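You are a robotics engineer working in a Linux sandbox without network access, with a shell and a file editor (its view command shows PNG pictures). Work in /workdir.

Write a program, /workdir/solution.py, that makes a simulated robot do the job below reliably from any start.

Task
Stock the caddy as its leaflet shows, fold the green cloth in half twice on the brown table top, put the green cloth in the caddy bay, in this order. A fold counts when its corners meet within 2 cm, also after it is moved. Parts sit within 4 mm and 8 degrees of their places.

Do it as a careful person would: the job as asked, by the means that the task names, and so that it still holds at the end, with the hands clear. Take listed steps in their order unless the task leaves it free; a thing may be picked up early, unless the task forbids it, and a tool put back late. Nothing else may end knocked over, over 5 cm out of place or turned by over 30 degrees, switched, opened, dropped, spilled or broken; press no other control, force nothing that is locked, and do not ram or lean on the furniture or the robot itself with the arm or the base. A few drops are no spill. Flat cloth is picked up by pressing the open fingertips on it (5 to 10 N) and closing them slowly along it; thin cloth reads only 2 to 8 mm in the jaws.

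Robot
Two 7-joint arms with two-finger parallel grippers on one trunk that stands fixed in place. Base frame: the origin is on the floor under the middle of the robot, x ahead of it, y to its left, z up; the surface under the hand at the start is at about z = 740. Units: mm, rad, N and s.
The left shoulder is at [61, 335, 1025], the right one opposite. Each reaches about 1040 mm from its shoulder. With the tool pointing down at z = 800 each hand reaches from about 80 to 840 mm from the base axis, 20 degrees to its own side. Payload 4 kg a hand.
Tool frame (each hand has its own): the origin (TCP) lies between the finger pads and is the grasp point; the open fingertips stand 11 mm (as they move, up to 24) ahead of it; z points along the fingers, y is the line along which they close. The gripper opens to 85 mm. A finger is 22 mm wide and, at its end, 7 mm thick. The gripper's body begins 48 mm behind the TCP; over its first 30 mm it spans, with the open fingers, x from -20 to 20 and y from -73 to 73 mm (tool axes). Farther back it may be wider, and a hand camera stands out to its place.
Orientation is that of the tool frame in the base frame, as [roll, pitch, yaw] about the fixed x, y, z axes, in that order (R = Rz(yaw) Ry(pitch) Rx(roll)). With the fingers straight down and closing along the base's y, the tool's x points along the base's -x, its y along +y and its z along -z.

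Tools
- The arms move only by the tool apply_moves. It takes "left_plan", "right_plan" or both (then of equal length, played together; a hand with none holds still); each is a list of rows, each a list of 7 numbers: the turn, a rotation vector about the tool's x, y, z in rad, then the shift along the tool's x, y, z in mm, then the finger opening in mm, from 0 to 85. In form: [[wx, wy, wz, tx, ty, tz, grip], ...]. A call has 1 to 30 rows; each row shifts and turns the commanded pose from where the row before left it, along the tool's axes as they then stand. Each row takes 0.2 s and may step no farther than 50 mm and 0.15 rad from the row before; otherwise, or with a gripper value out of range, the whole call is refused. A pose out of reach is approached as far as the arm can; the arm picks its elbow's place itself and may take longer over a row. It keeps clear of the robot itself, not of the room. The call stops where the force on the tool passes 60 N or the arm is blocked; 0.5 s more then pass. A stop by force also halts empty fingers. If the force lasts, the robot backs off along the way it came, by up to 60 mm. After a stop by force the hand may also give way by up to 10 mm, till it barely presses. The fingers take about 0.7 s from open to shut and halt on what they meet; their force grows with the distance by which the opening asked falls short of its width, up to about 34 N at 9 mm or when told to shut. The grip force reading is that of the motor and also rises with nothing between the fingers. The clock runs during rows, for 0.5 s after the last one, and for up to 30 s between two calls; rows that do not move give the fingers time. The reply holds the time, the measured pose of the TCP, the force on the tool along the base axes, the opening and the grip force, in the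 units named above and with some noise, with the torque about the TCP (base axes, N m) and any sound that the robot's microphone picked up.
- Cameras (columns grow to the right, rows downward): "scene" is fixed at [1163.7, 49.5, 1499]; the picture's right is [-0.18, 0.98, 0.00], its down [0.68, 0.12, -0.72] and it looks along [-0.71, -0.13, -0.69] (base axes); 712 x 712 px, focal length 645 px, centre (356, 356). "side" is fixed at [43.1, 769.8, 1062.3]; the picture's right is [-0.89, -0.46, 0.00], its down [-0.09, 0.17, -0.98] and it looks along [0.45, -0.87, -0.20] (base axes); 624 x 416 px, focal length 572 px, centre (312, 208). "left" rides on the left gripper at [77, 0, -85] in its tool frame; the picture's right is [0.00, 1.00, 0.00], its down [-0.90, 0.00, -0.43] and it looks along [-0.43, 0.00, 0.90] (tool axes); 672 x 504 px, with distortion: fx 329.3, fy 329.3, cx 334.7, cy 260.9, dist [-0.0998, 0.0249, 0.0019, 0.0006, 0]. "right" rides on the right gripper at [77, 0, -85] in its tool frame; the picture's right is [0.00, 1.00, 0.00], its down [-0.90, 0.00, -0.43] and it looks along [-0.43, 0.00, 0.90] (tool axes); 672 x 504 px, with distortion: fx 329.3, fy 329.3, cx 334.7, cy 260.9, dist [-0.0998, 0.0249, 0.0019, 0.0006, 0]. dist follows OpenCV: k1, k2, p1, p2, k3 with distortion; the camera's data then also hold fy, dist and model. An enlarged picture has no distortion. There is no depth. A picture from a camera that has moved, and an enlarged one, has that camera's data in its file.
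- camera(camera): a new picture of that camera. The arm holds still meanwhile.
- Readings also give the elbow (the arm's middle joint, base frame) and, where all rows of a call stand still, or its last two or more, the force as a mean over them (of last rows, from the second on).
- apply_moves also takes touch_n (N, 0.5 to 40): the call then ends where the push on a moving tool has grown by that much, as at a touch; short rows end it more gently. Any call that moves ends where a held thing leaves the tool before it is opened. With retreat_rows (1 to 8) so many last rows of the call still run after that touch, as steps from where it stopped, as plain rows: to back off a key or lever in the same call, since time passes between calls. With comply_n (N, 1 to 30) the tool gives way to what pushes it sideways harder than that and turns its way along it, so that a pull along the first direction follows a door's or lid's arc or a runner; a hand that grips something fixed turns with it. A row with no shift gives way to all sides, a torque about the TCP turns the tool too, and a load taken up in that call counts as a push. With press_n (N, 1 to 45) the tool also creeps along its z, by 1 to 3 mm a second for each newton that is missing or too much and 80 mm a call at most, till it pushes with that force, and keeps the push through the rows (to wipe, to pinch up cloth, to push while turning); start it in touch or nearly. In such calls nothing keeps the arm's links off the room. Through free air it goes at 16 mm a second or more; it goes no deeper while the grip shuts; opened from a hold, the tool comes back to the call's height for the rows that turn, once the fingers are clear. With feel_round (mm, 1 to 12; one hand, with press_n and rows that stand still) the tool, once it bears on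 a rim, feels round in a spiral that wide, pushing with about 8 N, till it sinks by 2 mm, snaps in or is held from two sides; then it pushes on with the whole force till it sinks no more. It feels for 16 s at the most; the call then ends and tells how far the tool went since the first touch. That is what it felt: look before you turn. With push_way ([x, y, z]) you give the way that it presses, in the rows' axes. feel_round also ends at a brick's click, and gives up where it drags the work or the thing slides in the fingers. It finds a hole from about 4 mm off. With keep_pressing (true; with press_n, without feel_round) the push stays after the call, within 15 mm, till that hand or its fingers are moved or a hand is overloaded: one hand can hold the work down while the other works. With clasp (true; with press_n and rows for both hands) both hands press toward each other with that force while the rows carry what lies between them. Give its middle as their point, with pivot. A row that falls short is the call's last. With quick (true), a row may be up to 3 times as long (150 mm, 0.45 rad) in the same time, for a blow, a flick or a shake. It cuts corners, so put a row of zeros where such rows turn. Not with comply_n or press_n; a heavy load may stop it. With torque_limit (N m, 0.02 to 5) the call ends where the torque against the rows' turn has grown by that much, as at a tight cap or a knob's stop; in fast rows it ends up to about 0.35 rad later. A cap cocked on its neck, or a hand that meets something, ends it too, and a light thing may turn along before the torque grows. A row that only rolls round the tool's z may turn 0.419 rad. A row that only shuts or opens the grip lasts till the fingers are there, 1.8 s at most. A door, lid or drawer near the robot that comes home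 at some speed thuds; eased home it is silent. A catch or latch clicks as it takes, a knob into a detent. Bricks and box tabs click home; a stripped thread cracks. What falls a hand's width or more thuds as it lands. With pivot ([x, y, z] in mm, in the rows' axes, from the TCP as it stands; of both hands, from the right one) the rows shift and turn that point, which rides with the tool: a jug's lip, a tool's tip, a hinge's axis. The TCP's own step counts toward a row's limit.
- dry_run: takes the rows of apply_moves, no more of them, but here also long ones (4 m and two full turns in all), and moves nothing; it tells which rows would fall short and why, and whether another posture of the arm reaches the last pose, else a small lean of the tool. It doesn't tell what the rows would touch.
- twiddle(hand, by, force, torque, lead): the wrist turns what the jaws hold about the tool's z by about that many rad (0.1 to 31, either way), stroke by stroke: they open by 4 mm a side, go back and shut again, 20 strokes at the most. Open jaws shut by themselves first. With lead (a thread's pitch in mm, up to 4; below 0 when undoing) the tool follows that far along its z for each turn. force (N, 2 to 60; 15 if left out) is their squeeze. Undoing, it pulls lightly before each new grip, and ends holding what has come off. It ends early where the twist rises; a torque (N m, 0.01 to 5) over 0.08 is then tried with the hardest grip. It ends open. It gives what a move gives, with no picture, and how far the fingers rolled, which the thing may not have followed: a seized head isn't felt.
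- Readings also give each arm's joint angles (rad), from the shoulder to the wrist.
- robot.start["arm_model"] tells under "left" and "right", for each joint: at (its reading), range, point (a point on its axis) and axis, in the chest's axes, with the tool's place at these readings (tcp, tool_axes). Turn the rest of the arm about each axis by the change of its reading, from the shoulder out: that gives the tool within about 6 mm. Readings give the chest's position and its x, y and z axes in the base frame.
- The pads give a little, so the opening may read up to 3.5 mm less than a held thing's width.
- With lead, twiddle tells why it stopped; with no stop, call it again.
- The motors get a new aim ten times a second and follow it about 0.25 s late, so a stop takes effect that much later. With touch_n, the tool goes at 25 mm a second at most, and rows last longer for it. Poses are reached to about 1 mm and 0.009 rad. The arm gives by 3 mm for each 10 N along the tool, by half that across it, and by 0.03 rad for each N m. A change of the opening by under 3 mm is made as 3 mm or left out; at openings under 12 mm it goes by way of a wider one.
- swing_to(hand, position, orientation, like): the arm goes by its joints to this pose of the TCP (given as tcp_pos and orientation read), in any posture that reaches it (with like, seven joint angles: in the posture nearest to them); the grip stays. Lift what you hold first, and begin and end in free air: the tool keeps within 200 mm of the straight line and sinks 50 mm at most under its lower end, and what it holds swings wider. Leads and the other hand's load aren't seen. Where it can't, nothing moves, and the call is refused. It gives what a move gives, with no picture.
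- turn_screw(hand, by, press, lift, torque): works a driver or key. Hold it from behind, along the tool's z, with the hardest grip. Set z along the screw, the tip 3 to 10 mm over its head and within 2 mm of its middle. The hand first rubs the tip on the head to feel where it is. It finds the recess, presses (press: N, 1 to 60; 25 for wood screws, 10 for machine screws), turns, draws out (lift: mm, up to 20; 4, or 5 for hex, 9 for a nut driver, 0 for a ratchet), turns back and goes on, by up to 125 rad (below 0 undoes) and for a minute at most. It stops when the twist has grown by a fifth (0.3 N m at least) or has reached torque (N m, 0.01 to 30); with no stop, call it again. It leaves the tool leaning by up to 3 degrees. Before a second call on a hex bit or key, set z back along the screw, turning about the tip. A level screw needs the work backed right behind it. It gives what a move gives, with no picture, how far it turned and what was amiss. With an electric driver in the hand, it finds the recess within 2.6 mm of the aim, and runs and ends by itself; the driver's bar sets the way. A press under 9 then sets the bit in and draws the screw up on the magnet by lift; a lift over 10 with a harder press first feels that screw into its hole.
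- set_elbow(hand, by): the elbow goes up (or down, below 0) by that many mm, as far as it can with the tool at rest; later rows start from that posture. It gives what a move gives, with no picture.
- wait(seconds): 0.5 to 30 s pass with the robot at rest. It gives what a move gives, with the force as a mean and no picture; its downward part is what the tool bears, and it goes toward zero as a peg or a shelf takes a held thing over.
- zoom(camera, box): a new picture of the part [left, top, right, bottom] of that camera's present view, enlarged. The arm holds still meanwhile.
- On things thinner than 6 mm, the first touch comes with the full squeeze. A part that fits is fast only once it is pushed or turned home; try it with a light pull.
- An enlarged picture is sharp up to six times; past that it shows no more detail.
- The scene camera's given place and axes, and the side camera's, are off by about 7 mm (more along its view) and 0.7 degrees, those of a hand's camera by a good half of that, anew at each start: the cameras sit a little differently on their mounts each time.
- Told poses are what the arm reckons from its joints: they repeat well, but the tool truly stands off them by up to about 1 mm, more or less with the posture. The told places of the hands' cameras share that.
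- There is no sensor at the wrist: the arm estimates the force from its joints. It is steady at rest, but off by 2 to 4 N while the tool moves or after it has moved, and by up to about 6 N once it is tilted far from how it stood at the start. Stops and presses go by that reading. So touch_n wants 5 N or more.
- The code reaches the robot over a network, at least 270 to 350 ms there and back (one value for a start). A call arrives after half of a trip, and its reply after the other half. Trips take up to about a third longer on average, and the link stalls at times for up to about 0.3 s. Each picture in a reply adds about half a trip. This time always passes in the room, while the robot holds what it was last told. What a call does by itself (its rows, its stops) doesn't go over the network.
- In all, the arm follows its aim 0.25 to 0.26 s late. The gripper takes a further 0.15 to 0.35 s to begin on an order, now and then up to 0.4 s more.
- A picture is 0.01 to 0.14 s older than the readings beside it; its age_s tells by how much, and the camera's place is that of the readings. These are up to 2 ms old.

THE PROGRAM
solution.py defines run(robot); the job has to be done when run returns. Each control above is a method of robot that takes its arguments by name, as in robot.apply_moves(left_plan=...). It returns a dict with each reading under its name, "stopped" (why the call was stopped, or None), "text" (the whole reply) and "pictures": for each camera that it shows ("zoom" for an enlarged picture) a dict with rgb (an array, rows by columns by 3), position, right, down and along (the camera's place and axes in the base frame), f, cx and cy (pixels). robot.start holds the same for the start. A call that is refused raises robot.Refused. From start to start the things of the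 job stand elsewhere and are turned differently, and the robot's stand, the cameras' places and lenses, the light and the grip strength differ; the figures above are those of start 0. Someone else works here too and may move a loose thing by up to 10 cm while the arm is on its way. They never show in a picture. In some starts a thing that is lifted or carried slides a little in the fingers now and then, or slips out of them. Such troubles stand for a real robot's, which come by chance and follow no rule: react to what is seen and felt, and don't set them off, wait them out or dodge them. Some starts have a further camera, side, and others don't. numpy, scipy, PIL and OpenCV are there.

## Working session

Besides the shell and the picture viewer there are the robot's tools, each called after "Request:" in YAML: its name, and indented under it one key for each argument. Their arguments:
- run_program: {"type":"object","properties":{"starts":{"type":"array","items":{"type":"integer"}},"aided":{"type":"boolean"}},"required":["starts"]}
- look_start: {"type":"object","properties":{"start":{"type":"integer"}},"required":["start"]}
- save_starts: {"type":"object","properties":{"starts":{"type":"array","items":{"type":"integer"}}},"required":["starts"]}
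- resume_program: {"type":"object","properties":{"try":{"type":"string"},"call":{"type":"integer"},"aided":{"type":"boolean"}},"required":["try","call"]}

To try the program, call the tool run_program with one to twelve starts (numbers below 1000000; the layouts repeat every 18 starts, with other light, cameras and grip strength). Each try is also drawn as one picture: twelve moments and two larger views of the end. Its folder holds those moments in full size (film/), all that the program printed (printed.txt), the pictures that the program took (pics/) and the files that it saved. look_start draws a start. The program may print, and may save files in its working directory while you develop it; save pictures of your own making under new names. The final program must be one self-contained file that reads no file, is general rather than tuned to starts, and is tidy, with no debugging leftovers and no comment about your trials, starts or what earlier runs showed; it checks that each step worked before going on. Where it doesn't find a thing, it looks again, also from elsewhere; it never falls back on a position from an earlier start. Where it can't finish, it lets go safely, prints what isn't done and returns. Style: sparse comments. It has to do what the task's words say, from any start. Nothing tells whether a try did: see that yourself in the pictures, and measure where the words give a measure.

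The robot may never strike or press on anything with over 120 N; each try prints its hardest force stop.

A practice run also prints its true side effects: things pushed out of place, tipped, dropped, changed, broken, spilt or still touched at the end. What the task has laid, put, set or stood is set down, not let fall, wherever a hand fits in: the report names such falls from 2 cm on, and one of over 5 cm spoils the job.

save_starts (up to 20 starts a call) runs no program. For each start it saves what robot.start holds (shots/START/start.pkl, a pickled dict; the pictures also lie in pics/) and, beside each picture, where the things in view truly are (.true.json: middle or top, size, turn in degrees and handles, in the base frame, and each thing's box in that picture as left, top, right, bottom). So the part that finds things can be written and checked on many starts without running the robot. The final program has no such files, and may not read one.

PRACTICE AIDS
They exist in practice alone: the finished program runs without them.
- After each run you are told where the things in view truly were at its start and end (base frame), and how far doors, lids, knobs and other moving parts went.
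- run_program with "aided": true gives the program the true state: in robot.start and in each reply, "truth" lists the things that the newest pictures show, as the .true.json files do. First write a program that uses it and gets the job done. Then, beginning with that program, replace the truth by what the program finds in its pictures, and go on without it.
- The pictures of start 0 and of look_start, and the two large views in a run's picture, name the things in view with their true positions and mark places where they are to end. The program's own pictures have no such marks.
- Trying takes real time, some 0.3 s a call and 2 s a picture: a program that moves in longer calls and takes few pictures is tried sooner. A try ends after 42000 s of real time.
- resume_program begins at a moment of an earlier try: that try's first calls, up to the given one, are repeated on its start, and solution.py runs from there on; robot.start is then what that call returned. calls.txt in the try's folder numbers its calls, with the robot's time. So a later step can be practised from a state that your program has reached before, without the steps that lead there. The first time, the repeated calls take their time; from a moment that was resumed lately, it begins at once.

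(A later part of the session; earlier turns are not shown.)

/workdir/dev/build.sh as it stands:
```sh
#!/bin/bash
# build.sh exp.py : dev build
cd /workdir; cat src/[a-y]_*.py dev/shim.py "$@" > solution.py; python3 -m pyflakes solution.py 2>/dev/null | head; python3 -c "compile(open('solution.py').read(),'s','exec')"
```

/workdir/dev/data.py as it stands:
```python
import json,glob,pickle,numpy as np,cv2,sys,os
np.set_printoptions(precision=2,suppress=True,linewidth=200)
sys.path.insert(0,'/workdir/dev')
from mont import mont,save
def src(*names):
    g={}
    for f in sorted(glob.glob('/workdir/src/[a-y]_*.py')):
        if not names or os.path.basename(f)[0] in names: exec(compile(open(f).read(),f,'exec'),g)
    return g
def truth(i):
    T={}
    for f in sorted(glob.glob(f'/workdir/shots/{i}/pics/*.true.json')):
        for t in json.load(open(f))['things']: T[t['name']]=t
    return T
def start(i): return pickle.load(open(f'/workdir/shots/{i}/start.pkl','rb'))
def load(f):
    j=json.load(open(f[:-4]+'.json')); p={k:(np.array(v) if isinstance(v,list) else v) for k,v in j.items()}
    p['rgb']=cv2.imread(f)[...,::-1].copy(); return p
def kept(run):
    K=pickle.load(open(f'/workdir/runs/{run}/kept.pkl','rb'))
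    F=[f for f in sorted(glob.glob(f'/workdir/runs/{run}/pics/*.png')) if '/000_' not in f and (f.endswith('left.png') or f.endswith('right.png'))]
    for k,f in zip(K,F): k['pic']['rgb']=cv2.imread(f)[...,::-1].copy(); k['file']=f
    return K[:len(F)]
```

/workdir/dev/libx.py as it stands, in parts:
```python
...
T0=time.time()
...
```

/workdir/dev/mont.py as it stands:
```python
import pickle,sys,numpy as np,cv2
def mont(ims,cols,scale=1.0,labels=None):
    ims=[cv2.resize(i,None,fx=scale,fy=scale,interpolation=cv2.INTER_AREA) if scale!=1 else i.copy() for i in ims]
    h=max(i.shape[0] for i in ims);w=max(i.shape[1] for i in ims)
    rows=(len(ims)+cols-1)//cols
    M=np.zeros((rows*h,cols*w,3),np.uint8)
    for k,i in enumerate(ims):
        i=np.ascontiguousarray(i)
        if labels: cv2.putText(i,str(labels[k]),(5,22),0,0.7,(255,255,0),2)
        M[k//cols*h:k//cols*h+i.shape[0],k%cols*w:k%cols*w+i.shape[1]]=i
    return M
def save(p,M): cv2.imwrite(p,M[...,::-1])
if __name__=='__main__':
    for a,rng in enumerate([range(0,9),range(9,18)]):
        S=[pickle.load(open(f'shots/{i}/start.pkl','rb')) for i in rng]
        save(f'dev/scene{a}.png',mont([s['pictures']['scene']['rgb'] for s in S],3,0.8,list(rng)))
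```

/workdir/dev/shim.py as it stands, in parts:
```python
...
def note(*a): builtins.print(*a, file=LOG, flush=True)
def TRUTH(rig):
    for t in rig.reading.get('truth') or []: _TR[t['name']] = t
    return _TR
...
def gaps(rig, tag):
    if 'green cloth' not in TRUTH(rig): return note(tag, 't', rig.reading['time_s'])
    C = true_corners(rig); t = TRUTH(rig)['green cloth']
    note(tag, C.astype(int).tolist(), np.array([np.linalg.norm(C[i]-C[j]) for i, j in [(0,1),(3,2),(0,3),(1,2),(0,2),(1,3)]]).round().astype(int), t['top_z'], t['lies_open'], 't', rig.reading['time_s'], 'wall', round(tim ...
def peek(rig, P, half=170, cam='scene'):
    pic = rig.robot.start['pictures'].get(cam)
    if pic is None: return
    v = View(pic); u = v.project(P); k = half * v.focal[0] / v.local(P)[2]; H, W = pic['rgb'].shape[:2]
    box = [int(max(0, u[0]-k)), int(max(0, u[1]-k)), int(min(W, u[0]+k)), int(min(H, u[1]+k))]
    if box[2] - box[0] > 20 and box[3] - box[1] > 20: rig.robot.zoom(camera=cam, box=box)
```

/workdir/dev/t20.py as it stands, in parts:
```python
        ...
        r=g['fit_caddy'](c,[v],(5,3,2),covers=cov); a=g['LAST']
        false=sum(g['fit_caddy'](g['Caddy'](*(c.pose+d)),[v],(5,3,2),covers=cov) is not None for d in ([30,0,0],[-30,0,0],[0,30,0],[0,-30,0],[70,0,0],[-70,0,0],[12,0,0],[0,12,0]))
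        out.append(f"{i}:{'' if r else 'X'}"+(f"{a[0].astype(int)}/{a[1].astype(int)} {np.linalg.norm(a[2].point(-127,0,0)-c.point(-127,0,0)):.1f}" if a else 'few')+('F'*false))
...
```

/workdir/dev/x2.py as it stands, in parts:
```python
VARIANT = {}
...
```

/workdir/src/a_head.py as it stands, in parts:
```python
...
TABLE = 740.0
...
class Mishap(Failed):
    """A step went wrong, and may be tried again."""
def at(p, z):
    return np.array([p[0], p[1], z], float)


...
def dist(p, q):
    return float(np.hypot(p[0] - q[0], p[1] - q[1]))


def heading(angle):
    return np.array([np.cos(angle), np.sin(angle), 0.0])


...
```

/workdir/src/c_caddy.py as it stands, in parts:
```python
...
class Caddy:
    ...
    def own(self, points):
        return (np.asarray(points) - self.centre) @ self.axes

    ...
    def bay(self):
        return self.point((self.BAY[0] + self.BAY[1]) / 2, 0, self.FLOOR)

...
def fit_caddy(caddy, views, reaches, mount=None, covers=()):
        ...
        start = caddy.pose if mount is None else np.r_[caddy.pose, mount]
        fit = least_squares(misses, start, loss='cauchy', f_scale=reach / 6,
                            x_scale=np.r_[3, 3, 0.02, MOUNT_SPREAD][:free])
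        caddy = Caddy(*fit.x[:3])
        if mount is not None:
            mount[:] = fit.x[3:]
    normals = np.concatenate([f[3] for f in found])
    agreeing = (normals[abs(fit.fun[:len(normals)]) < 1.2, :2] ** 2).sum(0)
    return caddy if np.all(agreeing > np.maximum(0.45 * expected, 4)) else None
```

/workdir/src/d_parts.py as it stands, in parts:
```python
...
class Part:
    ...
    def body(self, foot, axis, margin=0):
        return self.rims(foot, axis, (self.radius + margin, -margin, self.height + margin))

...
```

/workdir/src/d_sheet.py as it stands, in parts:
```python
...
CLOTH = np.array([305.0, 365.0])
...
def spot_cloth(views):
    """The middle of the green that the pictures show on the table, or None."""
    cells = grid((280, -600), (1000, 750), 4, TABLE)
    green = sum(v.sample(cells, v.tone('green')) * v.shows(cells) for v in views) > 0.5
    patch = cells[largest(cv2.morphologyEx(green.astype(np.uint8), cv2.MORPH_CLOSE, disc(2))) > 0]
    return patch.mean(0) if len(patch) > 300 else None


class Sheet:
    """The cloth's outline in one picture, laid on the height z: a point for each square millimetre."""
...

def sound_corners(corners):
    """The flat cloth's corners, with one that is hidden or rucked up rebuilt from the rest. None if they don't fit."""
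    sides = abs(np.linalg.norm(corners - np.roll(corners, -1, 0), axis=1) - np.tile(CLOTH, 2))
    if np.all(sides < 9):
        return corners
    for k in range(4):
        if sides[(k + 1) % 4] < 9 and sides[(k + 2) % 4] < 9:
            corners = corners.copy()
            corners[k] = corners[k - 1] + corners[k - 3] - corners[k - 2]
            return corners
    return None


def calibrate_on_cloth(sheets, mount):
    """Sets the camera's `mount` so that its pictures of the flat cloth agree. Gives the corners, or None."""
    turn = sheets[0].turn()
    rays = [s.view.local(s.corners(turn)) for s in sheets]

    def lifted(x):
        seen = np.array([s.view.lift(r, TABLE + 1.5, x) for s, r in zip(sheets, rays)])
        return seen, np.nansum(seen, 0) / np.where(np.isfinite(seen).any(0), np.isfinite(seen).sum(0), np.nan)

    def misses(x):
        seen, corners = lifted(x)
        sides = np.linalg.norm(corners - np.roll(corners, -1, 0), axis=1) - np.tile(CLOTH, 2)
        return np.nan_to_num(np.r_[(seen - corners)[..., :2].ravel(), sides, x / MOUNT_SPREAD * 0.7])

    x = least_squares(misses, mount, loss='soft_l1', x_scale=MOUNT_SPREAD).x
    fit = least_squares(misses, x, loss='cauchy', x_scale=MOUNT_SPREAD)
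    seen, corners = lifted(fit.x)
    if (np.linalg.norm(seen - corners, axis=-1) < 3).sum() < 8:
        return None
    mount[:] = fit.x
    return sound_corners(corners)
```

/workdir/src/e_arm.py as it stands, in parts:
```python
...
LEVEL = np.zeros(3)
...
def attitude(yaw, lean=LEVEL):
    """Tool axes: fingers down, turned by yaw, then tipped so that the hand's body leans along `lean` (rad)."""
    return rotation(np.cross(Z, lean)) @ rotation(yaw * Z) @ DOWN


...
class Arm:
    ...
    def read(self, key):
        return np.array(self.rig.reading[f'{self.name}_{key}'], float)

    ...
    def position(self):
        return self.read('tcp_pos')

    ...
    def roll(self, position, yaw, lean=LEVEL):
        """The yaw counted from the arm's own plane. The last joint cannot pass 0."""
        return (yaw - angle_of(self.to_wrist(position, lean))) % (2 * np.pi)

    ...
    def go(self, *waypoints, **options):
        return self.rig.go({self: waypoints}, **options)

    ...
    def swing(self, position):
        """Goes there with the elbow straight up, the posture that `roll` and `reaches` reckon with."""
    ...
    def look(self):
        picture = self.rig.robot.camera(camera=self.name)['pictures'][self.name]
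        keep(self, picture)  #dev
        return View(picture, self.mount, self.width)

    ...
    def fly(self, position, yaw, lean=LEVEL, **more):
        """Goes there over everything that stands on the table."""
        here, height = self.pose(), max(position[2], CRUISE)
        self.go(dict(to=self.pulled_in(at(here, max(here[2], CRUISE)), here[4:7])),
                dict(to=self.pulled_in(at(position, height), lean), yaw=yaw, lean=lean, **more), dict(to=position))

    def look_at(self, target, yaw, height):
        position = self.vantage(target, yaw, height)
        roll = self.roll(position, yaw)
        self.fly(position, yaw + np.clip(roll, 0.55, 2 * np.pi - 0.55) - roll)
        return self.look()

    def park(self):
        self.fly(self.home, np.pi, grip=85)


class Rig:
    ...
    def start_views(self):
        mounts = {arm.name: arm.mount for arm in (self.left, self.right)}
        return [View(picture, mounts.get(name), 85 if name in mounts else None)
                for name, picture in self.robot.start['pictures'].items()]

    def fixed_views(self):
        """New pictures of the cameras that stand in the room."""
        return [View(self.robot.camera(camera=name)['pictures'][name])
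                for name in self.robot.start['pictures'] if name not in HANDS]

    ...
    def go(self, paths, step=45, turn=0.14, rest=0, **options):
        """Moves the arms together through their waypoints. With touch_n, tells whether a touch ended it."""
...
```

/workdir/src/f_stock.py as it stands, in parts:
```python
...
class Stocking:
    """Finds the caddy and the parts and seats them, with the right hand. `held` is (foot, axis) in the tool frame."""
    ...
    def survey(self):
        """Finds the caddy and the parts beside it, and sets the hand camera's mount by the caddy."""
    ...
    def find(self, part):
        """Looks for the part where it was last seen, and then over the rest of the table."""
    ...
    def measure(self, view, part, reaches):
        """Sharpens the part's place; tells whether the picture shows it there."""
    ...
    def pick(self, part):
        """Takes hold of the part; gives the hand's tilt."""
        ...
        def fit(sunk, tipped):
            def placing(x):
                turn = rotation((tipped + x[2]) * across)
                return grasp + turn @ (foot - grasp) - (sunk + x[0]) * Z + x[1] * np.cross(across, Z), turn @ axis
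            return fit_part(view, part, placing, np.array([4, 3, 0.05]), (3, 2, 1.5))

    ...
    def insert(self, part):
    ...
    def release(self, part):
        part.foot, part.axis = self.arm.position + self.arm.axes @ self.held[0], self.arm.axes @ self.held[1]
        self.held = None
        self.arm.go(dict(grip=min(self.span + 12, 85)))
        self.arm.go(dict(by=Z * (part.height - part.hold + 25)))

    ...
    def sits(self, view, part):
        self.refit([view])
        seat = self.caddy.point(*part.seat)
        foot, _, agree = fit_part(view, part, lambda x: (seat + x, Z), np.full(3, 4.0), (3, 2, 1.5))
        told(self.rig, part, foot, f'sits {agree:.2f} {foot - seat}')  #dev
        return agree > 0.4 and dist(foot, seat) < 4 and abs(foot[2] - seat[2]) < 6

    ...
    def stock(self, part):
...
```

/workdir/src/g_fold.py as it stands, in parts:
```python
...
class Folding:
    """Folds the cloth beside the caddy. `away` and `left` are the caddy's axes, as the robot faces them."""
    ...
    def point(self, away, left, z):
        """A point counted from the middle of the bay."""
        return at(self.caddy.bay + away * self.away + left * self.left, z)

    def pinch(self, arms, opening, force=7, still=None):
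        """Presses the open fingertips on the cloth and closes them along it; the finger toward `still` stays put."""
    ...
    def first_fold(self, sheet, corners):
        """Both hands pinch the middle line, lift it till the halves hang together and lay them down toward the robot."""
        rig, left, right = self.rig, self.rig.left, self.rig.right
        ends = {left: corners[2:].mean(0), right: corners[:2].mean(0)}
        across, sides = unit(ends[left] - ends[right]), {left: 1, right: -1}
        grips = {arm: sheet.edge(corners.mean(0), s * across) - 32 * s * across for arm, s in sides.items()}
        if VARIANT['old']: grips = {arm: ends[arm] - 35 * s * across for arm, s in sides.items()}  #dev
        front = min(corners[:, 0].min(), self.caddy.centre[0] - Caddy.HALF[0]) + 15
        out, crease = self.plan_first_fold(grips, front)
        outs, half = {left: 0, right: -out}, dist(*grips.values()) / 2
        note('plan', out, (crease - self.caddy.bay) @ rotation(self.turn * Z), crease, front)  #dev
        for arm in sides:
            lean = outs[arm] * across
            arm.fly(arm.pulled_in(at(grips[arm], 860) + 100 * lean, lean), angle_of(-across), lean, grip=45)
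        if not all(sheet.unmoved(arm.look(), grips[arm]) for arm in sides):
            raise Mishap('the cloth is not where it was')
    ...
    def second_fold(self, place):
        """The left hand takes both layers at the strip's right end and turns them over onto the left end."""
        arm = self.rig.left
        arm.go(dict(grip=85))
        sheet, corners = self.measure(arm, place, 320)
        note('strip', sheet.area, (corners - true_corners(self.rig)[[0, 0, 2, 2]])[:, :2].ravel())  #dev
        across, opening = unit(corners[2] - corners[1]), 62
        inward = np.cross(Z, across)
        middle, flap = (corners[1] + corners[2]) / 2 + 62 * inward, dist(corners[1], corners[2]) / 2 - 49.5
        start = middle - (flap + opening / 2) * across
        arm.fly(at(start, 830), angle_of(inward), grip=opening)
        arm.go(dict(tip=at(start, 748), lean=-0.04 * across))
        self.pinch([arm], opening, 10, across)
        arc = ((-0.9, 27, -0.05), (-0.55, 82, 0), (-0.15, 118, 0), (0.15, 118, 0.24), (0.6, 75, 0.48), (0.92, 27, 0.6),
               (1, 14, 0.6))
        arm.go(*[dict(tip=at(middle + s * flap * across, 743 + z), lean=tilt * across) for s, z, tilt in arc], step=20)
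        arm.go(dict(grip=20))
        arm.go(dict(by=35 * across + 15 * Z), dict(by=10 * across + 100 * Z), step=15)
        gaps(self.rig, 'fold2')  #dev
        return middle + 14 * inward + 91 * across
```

```bash
cd /workdir && sed -i 's/np.maximum(0.45 \* expected, 4)/np.maximum(0.55 * expected, 4)/' src/c_caddy.py && sed -i "s/false=sum(g\['fit_caddy'\](g\['Caddy'\](\*(c.pose+d)),\[v\],(5,3,2),covers=cov) is not None/false=sum((q:=g['fit_caddy'](g['Caddy'](*(c.pose+d)),[v],(5,3,2),covers=cov)) is not None and np.linalg.norm(q.point(-127,0,0)-c.point(-127,0,0))>3/" dev/t20.py && python3 dev/t20.py $(ls runs | grep ^013) | grep -c "[FX]"; tail -22 runs/013_start37/log.txt | cut -c1-200 | head -14; cat dev/t18.py; python3 dev/t18.py; python3 - <<'E'
import sys; sys.path.insert(0,'dev')
from data import *
F=sorted(glob.glob('runs/013_start37/pics/*.png'))
L=[f for f in F if f.endswith('left.png')][1:]
I=[cv2.imread(f)[...,::-1] for f in L[:5]]+[cv2.resize(cv2.imread(f)[...,::-1],(672,504)) for f in sorted(glob.glob('runs/013_start37/film/*'))[7:10]]
save('dev/a.png',mont(I,4,.7))
E
```

```text
0
  caddy [-0.3  1.   0. ]
  down False [-0.5 -0.3 -0. ] [-0.2 -0.4  0.1]
   sits 0.95 [ 0.1 -3.2 -5.7] stain  pic 17 err [ 0.6 -2.9 -5.7] tilt 0 t 94.7
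stocked t 94.7 wall 342
cloth [-30.1   3.7  16.5  -6.8  -0.    0.9  -0.6   0.3] [-0.9  2.3 -4.1  0.1 -0.3 -0.1]
plan 0.30000000000000004 [-130.  360. -746.] [498.8 139.5   0. ] 470.13640310936785
  unmoved 5928 1.0 0.0
  unmoved 6134 0.9959051 0.0
pinch left [649.6 363.2 765.2] F [-0.9  2.   6.8] w 2.4 5.0
pinch right [674.7  71.  767.4] F [-0.6 -0.8  7.2] w 2.8 4.6
fold1 [[630, -37, 741], [664, -14, 741], [617, 346, 741], [603, 326, 741]] [ 41  24 364 363 383 345] 757.0 0.57 t 146.1 wall 782
strip 59986 [-134.9   13.4   34.2   23.3    0.9   -2.2 -155.5  -19.2]
pinch left [597.7  25.1 766.1] F [-1.5 -0.2  9. ] w 4.4 36.9
fold2 [[580, 311, 752], [611, 347, 753], [617, 348, 741], [603, 329, 741]] [48 24 31 13 53 23] 783.0 0.29 t 174.2 wall 1025
# kinematic mock: checks the first fold's plan in all layouts
from data import *
g=src(); globals().update(g); g['note']=print
class Rb: pass
for i in range(18):
    r=Rb(); r.start=start(i); rig=Rig(r); T=truth(i); t=T['blue caddy']
    job=Folding(rig,Caddy(*t['centre'][:2],np.radians(t['yaw']+90)))
    C=sound_corners(np.array(T['green cloth']['own_corners'])); L,R=rig.left,rig.right
    ends={L:C[2:].mean(0),R:C[:2].mean(0)}; a=unit(ends[L]-ends[R]); grips={L:ends[L]-20*a,R:ends[R]+44*a}; yaws={L:angle_of(-a),R:angle_of(a)}
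    front=min(C[:,0].min(),t['centre'][0]-162)+15; xe=T['brown table top']['top'][0]-340
    try: out,cr=job.plan_first_fold(grips,front); print(i,round(out,1),((cr-job.caddy.bay)@rotation(job.turn*Z))[:2].round(),'crease-xe',round(cr[0]-xe),'front-xe',front-xe,L.reaches(at(grips[L],895),yaws[L]))
    except Failed as e: print(i,e)
0 0.0 [-100.  360.] crease-xe 165 front-xe 61.0 True
1 0.6 [-110.  340.] crease-xe 79 front-xe 30.0 True
2 0.0 [-80. 360.] crease-xe 123 front-xe 7.0 True
3 0.0 [-70. 360.] crease-xe 42 front-xe 18.0 True
4 0.0 [-100.  360.] crease-xe 114 front-xe 26.0 True
5 0.0 [-150.  340.] crease-xe 129 front-xe 37.0 True
6 0.0 [-80. 360.] crease-xe 99 front-xe 34.0 True
7 0.0 [-80. 360.] crease-xe 147 front-xe 51.0 True
8 0.0 [-100.  360.] crease-xe 151 front-xe 36.0 True
9 0.0 [-130.  380.] crease-xe 132 front-xe 27.0 True
10 0.0 [-80. 360.] crease-xe 162 front-xe 46.0 True
11 0.0 [-100.  380.] crease-xe 138 front-xe 44.0 True
12 0.0 [-120.  380.] crease-xe 189 front-xe 24.0 True
13 0.0 [-150.  400.] crease-xe 116 front-xe 34.0 True
14 0.0 [-160.  360.] crease-xe 103 front-xe 16.0 True
15 0.0 [-80. 360.] crease-xe 116 front-xe 84.0 True
16 0.0 [-100.  360.] crease-xe 138 front-xe 31.0 True
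17 0.0 [-100.  380.] crease-xe 133 front-xe 55.0 True
```

View /workdir/dev/a.png

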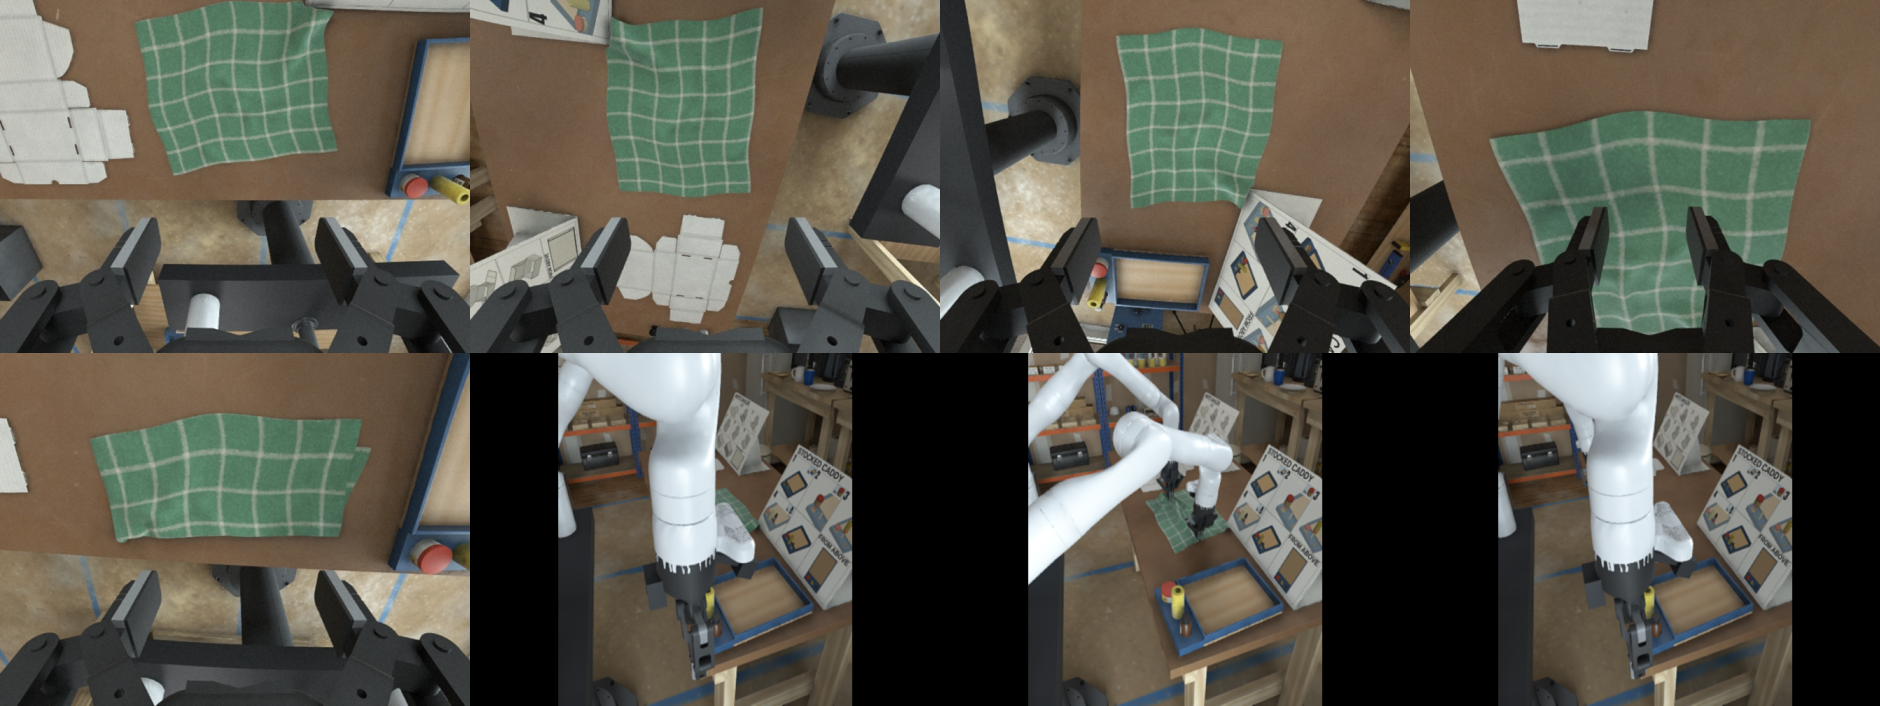

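```bash
cd /workdir && python3 - <<'E'
p='src/d_sheet.py'; s=open(p).read()
a=s.index('def sound_corners'); b=s.index('def calibrate_on_cloth')
s=s[:a]+'''def sound_corners(corners):
    """The flat cloth's corners, with one that is hidden or rucked up rebuilt from the rest. None if they don't fit."""
    sides = np.roll(corners, -1, 0) - corners
    misfit = np.nan_to_num(abs(np.linalg.norm(sides, axis=1) - np.tile(CLOTH, 2)), nan=99)
    if np.all(misfit < 9):
        return corners
    loose = [k for k in range(4) if misfit[k - 3] < 9 and misfit[k - 2] < 9]
    if not loose:
        return None
    k, corners = min(loose, key=lambda k: abs(sides[k - 3] @ sides[k - 2])), corners.copy()
    corners[k] = corners[k - 1] + corners[k - 3] - corners[k - 2]
    return corners


'''+s[b:]
open(p,'w').write(s)
p='src/f_stock.py'; s=open(p).read()
s=s.replace("lambda x: (seat + x, Z), np.full(3, 4.0), (3, 2, 1.5))","lambda x: (seat + x, Z), np.array([4, 4, 0.7]), (3, 2, 1.5))")
open(p,'w').write(s)
p='src/g_fold.py'; s=open(p).read()
s=s.replace("        if VARIANT['old']: grips = {arm: ends[arm] - 35 * s * across for arm, s in sides.items()}  #dev\n","")
s=s.replace("""        arm.go(dict(tip=at(start, 748), lean=-0.04 * across))
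        self.pinch([arm], opening, 10, across)
""","""        arm.go(dict(tip=at(start, 748), lean=-0.04 * across))
        self.pinch([arm], opening, 10, across)
        gaps(self.rig, 'pinched')  #dev
""")
s=s.replace("""        return middle + 14 * inward + 91 * across
""","""        return middle + 14 * inward + 91 * across

    def stow(self, sheet, inset=25, opening=42, tilt=0.08, off=0, high=0):
        \"\"\"The right hand takes the pile by its last crease and draws it over the caddy's wall into the bay.\"\"\"
        arm, left, yaw = self.rig.right, self.left, self.turn + np.pi
        middle = sheet.centre + off * self.away
        edge = sheet.edge(middle, -left)
        arm.fly(at(edge, 860), yaw, grip=opening)
        seen = Sheet(arm.look(), middle, TABLE + 10).edge(middle, -left)
        note('edge', (seen - edge)[:2])  #dev
        if dist(seen, edge) > 15:
            raise Mishap('the cloth is not where it was')
        start = seen + (inset - opening / 2 * np.cos(tilt)) * left
        arm.go(dict(tip=at(start, 790), lean=-tilt * left), dict(tip=at(start, 754 + 8 * tilt)))
        self.pinch([arm], opening, 10, left)
        gaps(self.rig, 'Apinch')  #dev
        arm.look()  #dev
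        path = [dict(tip=at(seen + (inset - 18) * left, 765), lean=-max(0.2, tilt) * left)]
        path += [dict(tip=self.point(off, side, z), lean=-lean * left) for side, z, lean in (
            ((190, 790, 0.5), (130, 800, 0.5), (60, 798, 0.5), (0, 785, 0.4), (-40, 772, 0.3)),
            ((190, 790, 0.5), (130, 815, 0.4), (75, 850, 0.3), (25, 862, 0.3), (-15, 835, 0.3), (-45, 795, 0.25)))[high]]
        arm.go(*path[:3], step=20); gaps(self.rig, 'atwall')  #dev
        arm.go(*path[3:5], step=20); gaps(self.rig, 'over'); peek(self.rig, self.point(0, 80, 770))  #dev
        arm.go(*path[5:], dict(tip=self.point(off, -70, 760), lean=-0.08 * left), step=15)
        gaps(self.rig, 'laid')  #dev
        arm.go(dict(grip=16))
        arm.go(dict(by=45 * Z), step=25)
        gaps(self.rig, 'bay')  #dev
""")
open(p,'w').write(s)
E
cat >> dev/shim.py <<'E'
CAD = {0:(570,-308),1:(617,-214),2:(559,-338),3:(586,-272),4:(513,-364),5:(610,-221),6:(521,-358),7:(538,-224),8:(556,-333),9:(604,-321),10:(553,-318),11:(550,-361),12:(587,-319),13:(600,-366),14:(668,-265),15:(571,-253),16:(568,-298),17:(545,-367)}
def layout(rig): return min(CAD, key=lambda k: dist(CAD[k], TRUTH(rig)['blue caddy']['centre']))
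def topple(job, part, where, yaw):
    arm = job.arm; t0 = job.pick(part); tilt = t0 + (1.05 if part.height < 50 else .7)
    P = job.caddy.bay + where if abs(where[1]) < 90 else at(job.caddy.bay + where, TABLE)
    lean = tilt * heading(yaw); low = (part.body(*job.held) @ attitude(yaw, lean).T)[:, 2].min()
    arm.go(dict(z=900), dict(to=at(P, 900), yaw=yaw, lean=lean), dict(z=P[2] - low + 3), step=30)
    job.release(part); arm.go(dict(z=900)); part.axis = Z
    job.rig.fixed_views(); note('toppled', part.name, TRUTH(job.rig)[part.name])
    job.find(part)
E
cat > dev/x3.py <<'E'
# topple: part, offset from bay, yaw | smoothing | stow: inset, opening, tilt, off, high
VAR = {1: (None, 'ts', (25, 42, .08, 0, 0)), 14: (None, 'ss', (18, 36, .08, 0, 0)),
       0: ((0, (0, 0, 0), 3.6), 'ts', (22, 40, .5, 0, 0)), 2: ((1, (0, 30, 0), 2.0), 'ss', (25, 42, .08, 25, 0)),
       4: ((2, (0, 0, 0), 3.14), 'ww', (25, 42, .08, 0, 1)), 6: ((0, (-20, 170, 0), 4.7), 'ww', (18, 36, .08, 0, 1)),
       8: ((1, (-30, 170, 0), 3.5), 'ts', (18, 36, .08, 0, 0)), 10: ((2, (0, 170, 0), 1.6), 'ss', (22, 40, .5, 0, 0)),
       11: ((2, (20, -20, 0), 4.7), 'ww', (25, 42, .08, 25, 0)), 16: ((1, (0, -45, 0), 3.14), 'ts', (25, 42, .08, 0, 1)),
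       3: (None, 'ss', (25, 42, .08, 0, 0)), 5: (None, 'ww', (25, 42, .08, 0, 0))}

def smooth(job, arm, corner, how, tag, floor):
    n, u = job.away, job.left; yaw = job.turn + np.pi
    P = lambda a, b, z: dict(tip=at(corner - a * n - b * u, floor + z))
    if how == 'ts':
        arm.go(dict(z=850), dict(P(62, 28, 50), yaw=yaw, lean=LEVEL, grip=0), P(62, 28, 8), step=25)
        arm.go(P(62, 28, 40), P(18, 24, 40), P(18, 24, 8), P(18, 24, 40), step=15); gaps(job.rig, tag + 'tamp')
        arm.go(P(22, 100, 40), P(22, 100, 13), P(22, 14, 13), P(22, 10, 45), step=12); gaps(job.rig, tag + 's13')
    for z in {'ss': (13, 9), 'ww': (14, 10)}.get(how, ()):
        a, g = (22, 0) if how == 'ss' else (45, 42)
        if how == 'ww': yaw = job.turn + 1.5 * np.pi
        arm.go(dict(z=max(830, arm.position[2])), dict(P(a, 100, 50), yaw=yaw, lean=LEVEL, grip=g), P(a, 100, z + 5), step=30)
        arm.go(P(a, 95, z), P(a, 16, z), P(a, 14, 45), step=12); gaps(job.rig, tag + how[0] + str(z))

def run(robot):
    rig = Rig(robot); L, R = rig.left, rig.right
    k = layout(rig); top, how, st = VAR[k]; note('VAR', k, top and top[0], how, st)
    try:
        place = spot_cloth(rig.start_views())
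        L.swing(L.home)
        job = Stocking(rig); job.survey()
        for i, p in enumerate(job.parts):
            try:
                if top and top[0] == i: topple(job, p, np.array(top[1], float), top[2])
                job.stock(p)
            except Failed as e:
                import traceback; note('ERR', repr(e), traceback.format_exc()); rig.fixed_views()
        note('stocked t', rig.reading['time_s'], 'wall', round(time.time() - T0))
        R.park()
        job = Folding(rig, job.caddy)
        place = job.second_fold(job.first_fold(*job.survey(place)))
        corner = place + 76 * job.away + 91 * job.left
        smooth(job, L, corner, how, 'T', 740)
        L.go(dict(grip=85))
        sheet, C = job.measure(L, place, 300); note('pile', sheet.area, C[:, :2].ravel(), corner)
        L.park()
        job.stow(sheet, *st)
        R.go(dict(grip=85)); sheet, C = job.measure(R, job.caddy.bay, 300); note('inbay', sheet.area, job.caddy.own(C)[:, :2].ravel())
        smooth(job, R, job.point(76 + st[3] * 0, 84, 0), how, 'B', 746)
        R.go(dict(grip=85)); R.look_at(job.caddy.bay, job.turn + np.pi, 300)
    except Exception as e:
        import traceback; note('ERR', repr(e), traceback.format_exc()); rig.fixed_views()
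E
dev/build.sh dev/x3.py; python3 dev/t18.py | head -3
```

```text
0 0.0 [-100.  360.] crease-xe 165 front-xe 61.0 True
1 0.6 [-110.  340.] crease-xe 79 front-xe 30.0 True
2 0.0 [-80. 360.] crease-xe 123 front-xe 7.0 True
```

Request:
run_program:
  starts: [54,55,56,57,58,59,60,62,64,65,68,70]
  aided: true

```text
start 54: the program ran to its end; ended at 257 s after 122 calls; force stops 0; side effects: none; picture: runs/014_start54/film.png
truly, at the start (base frame, mm): blue caddy middle [570.0, -308.0, 773.0], turned -90.0 degrees; filler tub middle [717.0, -26.0, 761.0], turned 116.0 degrees; roller sleeve middle [703.0, -115.0, 778.0], turned -26.0 degrees; stain bottle middle [401.0, -156.0, 773.0], turned 150.0 degrees; green cloth middle [547.0, 122.0, 741.0], its own corners [[386.0, -67.0, 741.0], [691.0, -67.0, 741.0], [699.0, 298.0, 741.0], [394.0, 298.0, 741.0]], 100% lying open; brown table top top [680.0, 225.0, 740.0], turned -90.0 degrees; caddy bay top [605.0, -308.0, 746.0], turned -90.0 degrees; white mailer right inner wall middle [490.0, 387.0, 741.0], turned to 0.0 degrees (shut 90.0, open 0.0); white mailer right wall top middle [490.0, 419.0, 741.0], turned to 0.0 degrees (shut 90.0, open 0.0); leaflet middle [870.0, -93.0, 873.0], turned -91.0 degrees
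truly, at the end (base frame, mm): blue caddy middle [570.0, -308.0, 773.0], turned -90.0 degrees; filler tub middle [717.0, -26.0, 761.0], turned 116.0 degrees; roller sleeve middle [443.0, -315.0, 800.0], turned -115.0 degrees; stain bottle middle [443.0, -370.0, 779.0], turned -119.0 degrees; green cloth middle [604.0, -314.0, 751.0], its own corners [[680.0, -238.0, 758.0], [669.0, -232.0, 754.0], [672.0, -214.0, 756.0], [672.0, -221.0, 749.0]], 28% lying open; brown table top top [680.0, 225.0, 740.0], turned -90.0 degrees; caddy bay top [605.0, -308.0, 746.0], turned -90.0 degrees; white mailer right front ear middle [405.0, 460.0, 741.0], turned to -0.0 degrees (shut 90.0, open 0.0); white mailer front wall middle [404.0, 570.0, 741.0], turned to 0.0 degrees (shut 90.0, open 0.0); white mailer right outer wall middle [490.0, 452.0, 741.0], turned to -0.0 degrees (shut 90.0, open 0.0); white mailer right wall top middle [490.0, 419.0, 741.0], turned to 0.0 degrees (shut 90.0, open 0.0); white mailer middle [490.0, 570.0, 741.0], turned -90.0 degrees; white mailer right inner wall middle [490.0, 387.0, 741.0], turned to 0.0 degrees (shut 90.0, open 0.0); white mailer right back ear middle [574.0, 460.0, 741.0], turned to 0.0 degrees (shut 90.0, open 0.0); white mailer left front ear middle [405.0, 680.0, 741.0], turned to -0.0 degrees (shut 90.0, open 0.0); white mailer back wall middle [576.0, 570.0, 741.0], turned to -0.0 degrees (shut 90.0, open 0.0)
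truly, parts that move: white mailer right inner wall turns from 90 (shut) to 0 (open) degrees: 0 at the start, 0 to 0 on the way, 0 at the end; white mailer right wall top turns from 90 (shut) to 0 (open) degrees: 0 at the start, 0 to 0 on the way, 0 at the end; white mailer right front ear turns from 90 (shut) to 0 (open) degrees: -0 at the start, -0 to -0 on the way, -0 at the end; white mailer front wall turns from 90 (shut) to 0 (open) degrees: 0 at the start, 0 to 0 on the way, 0 at the end; white mailer right outer wall turns from 90 (shut) to 0 (open) degrees: -0 at the start, -0 to -0 on the way, -0 at the end; white mailer right back ear turns from 90 (shut) to 0 (open) degrees: 0 at the start, 0 to 0 on the way, 0 at the end; white mailer left front ear turns from 90 (shut) to 0 (open) degrees: -0 at the start, -0 to -0 on the way, -0 at the end; white mailer back wall turns from 90 (shut) to 0 (open) degrees: -0 at the start, -0 to -0 on the way, -0 at the end

start 55: the program ran to its end; ended at 240 s after 110 calls; force stops 0; side effects: none; picture: runs/014_start55/film.png
truly, at the start (base frame, mm): blue caddy middle [617.0, -213.0, 773.0], turned -86.0 degrees; filler tub middle [536.0, -36.0, 761.0], turned -29.0 degrees; roller sleeve middle [692.0, -16.0, 778.0], turned 94.0 degrees; stain bottle middle [608.0, -17.0, 773.0], turned 150.0 degrees; green cloth middle [673.0, 227.0, 742.0], its own corners [[555.0, 15.0, 741.0], [810.0, 69.0, 741.0], [796.0, 418.0, 742.0], [495.0, 375.0, 741.0]], 99% lying open; brown table top top [780.0, 325.0, 740.0], turned -90.0 degrees; caddy bay top [652.0, -211.0, 746.0], turned -86.0 degrees; white mailer right inner wall middle [590.0, 487.0, 741.0], turned to 0.0 degrees (shut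 90.0, open 0.0); white mailer right wall top middle [590.0, 519.0, 741.0], turned to 0.0 degrees (shut 90.0, open 0.0)
truly, at the end (base frame, mm): blue caddy middle [617.0, -213.0, 773.0], turned -86.0 degrees; filler tub middle [486.0, -162.0, 767.0], turned -100.0 degrees; roller sleeve middle [492.0, -228.0, 800.0], turned 69.0 degrees; stain bottle middle [495.0, -283.0, 779.0], turned -146.0 degrees; green cloth middle [654.0, -205.0, 752.0], its own corners [[742.0, -112.0, 748.0], [692.0, -115.0, 770.0], [699.0, -114.0, 765.0], [698.0, -114.0, 759.0]], 29% lying open; brown table top top [780.0, 325.0, 740.0], turned -90.0 degrees; caddy bay top [652.0, -211.0, 746.0], turned -86.0 degrees; white mailer right front ear middle [505.0, 560.0, 741.0], turned to -0.0 degrees (shut 90.0, open 0.0); leaflet middle [915.0, -95.0, 873.0], turned -89.0 degrees; white mailer right inner wall middle [590.0, 487.0, 741.0], turned to 0.0 degrees (shut 90.0, open 0.0); white mailer right wall top middle [590.0, 519.0, 741.0], turned to 0.0 degrees (shut 90.0, open 0.0); white mailer right outer wall middle [590.0, 552.0, 741.0], turned to -0.0 degrees (shut 90.0, open 0.0); white mailer front wall middle [504.0, 670.0, 741.0], turned to 0.0 degrees (shut 90.0, open 0.0); white mailer middle [590.0, 670.0, 741.0], turned -90.0 degrees; white mailer right back ear middle [674.0, 560.0, 741.0], turned to 0.0 degrees (shut 90.0, open 0.0); white mailer left front ear middle [505.0, 780.0, 741.0], turned to -0.0 degrees (shut 90.0, open 0.0)
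truly, parts that move: white mailer right inner wall turns from 90 (shut) to 0 (open) degrees: 0 at the start, 0 to 0 on the way, 0 at the end; white mailer right wall top turns from 90 (shut) to 0 (open) degrees: 0 at the start, 0 to 0 on the way, 0 at the end; white mailer right front ear turns from 90 (shut) to 0 (open) degrees: -0 at the start, -0 to -0 on the way, -0 at the end; white mailer right outer wall turns from 90 (shut) to 0 (open) degrees: -0 at the start, -0 to -0 on the way, -0 at the end; white mailer front wall turns from 90 (shut) to 0 (open) degrees: 0 at the start, 0 to 0 on the way, 0 at the end; white mailer right back ear turns from 90 (shut) to 0 (open) degrees: 0 at the start, 0 to 0 on the way, 0 at the end; white mailer back wall turns from 90 (shut) to 0 (open) degrees: -0 at the start, -0 to -0 on the way, -0 at the end; white mailer right lid wing turns from 90 (shut) to 0 (open) degrees: 0 at the start, 0 to 0 on the way, 0 at the end

start 56: the program ran to its end; ended at 453 s after 222 calls; force stops 0; side effects: none; picture: runs/014_start56/film.png
truly, at the start (base frame, mm): blue caddy middle [559.0, -338.0, 773.0], turned 87.0 degrees; filler tub middle [486.0, -115.0, 761.0], turned -24.0 degrees; roller sleeve middle [725.0, -141.0, 778.0], turned 81.0 degrees; stain bottle middle [561.0, -146.0, 773.0], turned -150.0 degrees; green cloth middle [531.0, 128.0, 741.0], its own corners [[332.0, -22.0, 741.0], [630.0, -87.0, 741.0], [716.0, 267.0, 741.0], [418.0, 332.0, 741.0]], 100% lying open; brown table top top [680.0, 225.0, 740.0], turned -90.0 degrees; caddy bay top [524.0, -336.0, 746.0], turned 87.0 degrees; white mailer right inner wall middle [490.0, 387.0, 741.0], turned to 0.0 degrees (shut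 90.0, open 0.0); white mailer right wall top middle [490.0, 419.0, 741.0], turned to 0.0 degrees (shut 90.0, open 0.0); white mailer right outer wall middle [490.0, 452.0, 741.0], turned to -0.0 degrees (shut 90.0, open 0.0)
truly, at the end (base frame, mm): blue caddy middle [559.0, -338.0, 773.0], turned 87.0 degrees; filler tub middle [682.0, -405.0, 767.0], turned 93.0 degrees; roller sleeve middle [454.0, -330.0, 763.0], turned -119.0 degrees; stain bottle middle [690.0, -283.0, 779.0], turned 56.0 degrees; green cloth middle [523.0, -343.0, 759.0], its own corners [[581.0, -246.0, 751.0], [557.0, -244.0, 764.0], [550.0, -244.0, 748.0], [551.0, -256.0, 747.0]], 24% lying open; brown table top top [680.0, 225.0, 740.0], turned -90.0 degrees; caddy bay top [524.0, -336.0, 746.0], turned 87.0 degrees; white mailer right front ear middle [405.0, 460.0, 741.0], turned to -0.0 degrees (shut 90.0, open 0.0); white mailer front wall middle [404.0, 570.0, 741.0], turned to 0.0 degrees (shut 90.0, open 0.0); white mailer right outer wall middle [490.0, 452.0, 741.0], turned to -0.0 degrees (shut 90.0, open 0.0); white mailer right wall top middle [490.0, 419.0, 741.0], turned to 0.0 degrees (shut 90.0, open 0.0); white mailer middle [490.0, 570.0, 741.0], turned -90.0 degrees; white mailer right inner wall middle [490.0, 387.0, 741.0], turned to 0.0 degrees (shut 90.0, open 0.0); white mailer right back ear middle [574.0, 460.0, 741.0], turned to 0.0 degrees (shut 90.0, open 0.0); white mailer left front ear middle [405.0, 680.0, 741.0], turned to -0.0 degrees (shut 90.0, open 0.0); white mailer back wall middle [576.0, 570.0, 741.0], turned to -0.0 degrees (shut 90.0, open 0.0)
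truly, parts that move: white mailer right inner wall turns from 90 (shut) to 0 (open) degrees: 0 at the start, 0 to 0 on the way, 0 at the end; white mailer right wall top turns from 90 (shut) to 0 (open) degrees: 0 at the start, 0 to 0 on the way, 0 at the end; white mailer right outer wall turns from 90 (shut) to 0 (open) degrees: -0 at the start, -0 to -0 on the way, -0 at the end; white mailer right front ear turns from 90 (shut) to 0 (open) degrees: -0 at the start, -0 to -0 on the way, -0 at the end; white mailer front wall turns from 90 (shut) to 0 (open) degrees: 0 at the start, 0 to 0 on the way, 0 at the end; white mailer right back ear turns from 90 (shut) to 0 (open) degrees: 0 at the start, 0 to 0 on the way, 0 at the end; white mailer left front ear turns from 90 (shut) to 0 (open) degrees: -0 at the start, -0 to -0 on the way, -0 at the end; white mailer back wall turns from 90 (shut) to 0 (open) degrees: -0 at the start, -0 to -0 on the way, -0 at the end

start 57: the program ran to its end; ended at 243 s after 112 calls; force stops 0; side effects: none; picture: runs/014_start57/film.png
truly, at the start (base frame, mm): blue caddy middle [586.0, -272.0, 773.0], turned 98.0 degrees; filler tub middle [480.0, -79.0, 761.0], turned -69.0 degrees; roller sleeve middle [788.0, -63.0, 778.0], turned -115.0 degrees; stain bottle middle [580.0, -102.0, 773.0], turned 115.0 degrees; green cloth middle [553.0, 152.0, 741.0], its own corners [[400.0, -44.0, 741.0], [705.0, -30.0, 741.0], [697.0, 334.0, 741.0], [393.0, 321.0, 741.0]], 100% lying open; brown table top top [730.0, 275.0, 740.0], turned -90.0 degrees; caddy bay top [551.0, -276.0, 746.0], turned 98.0 degrees
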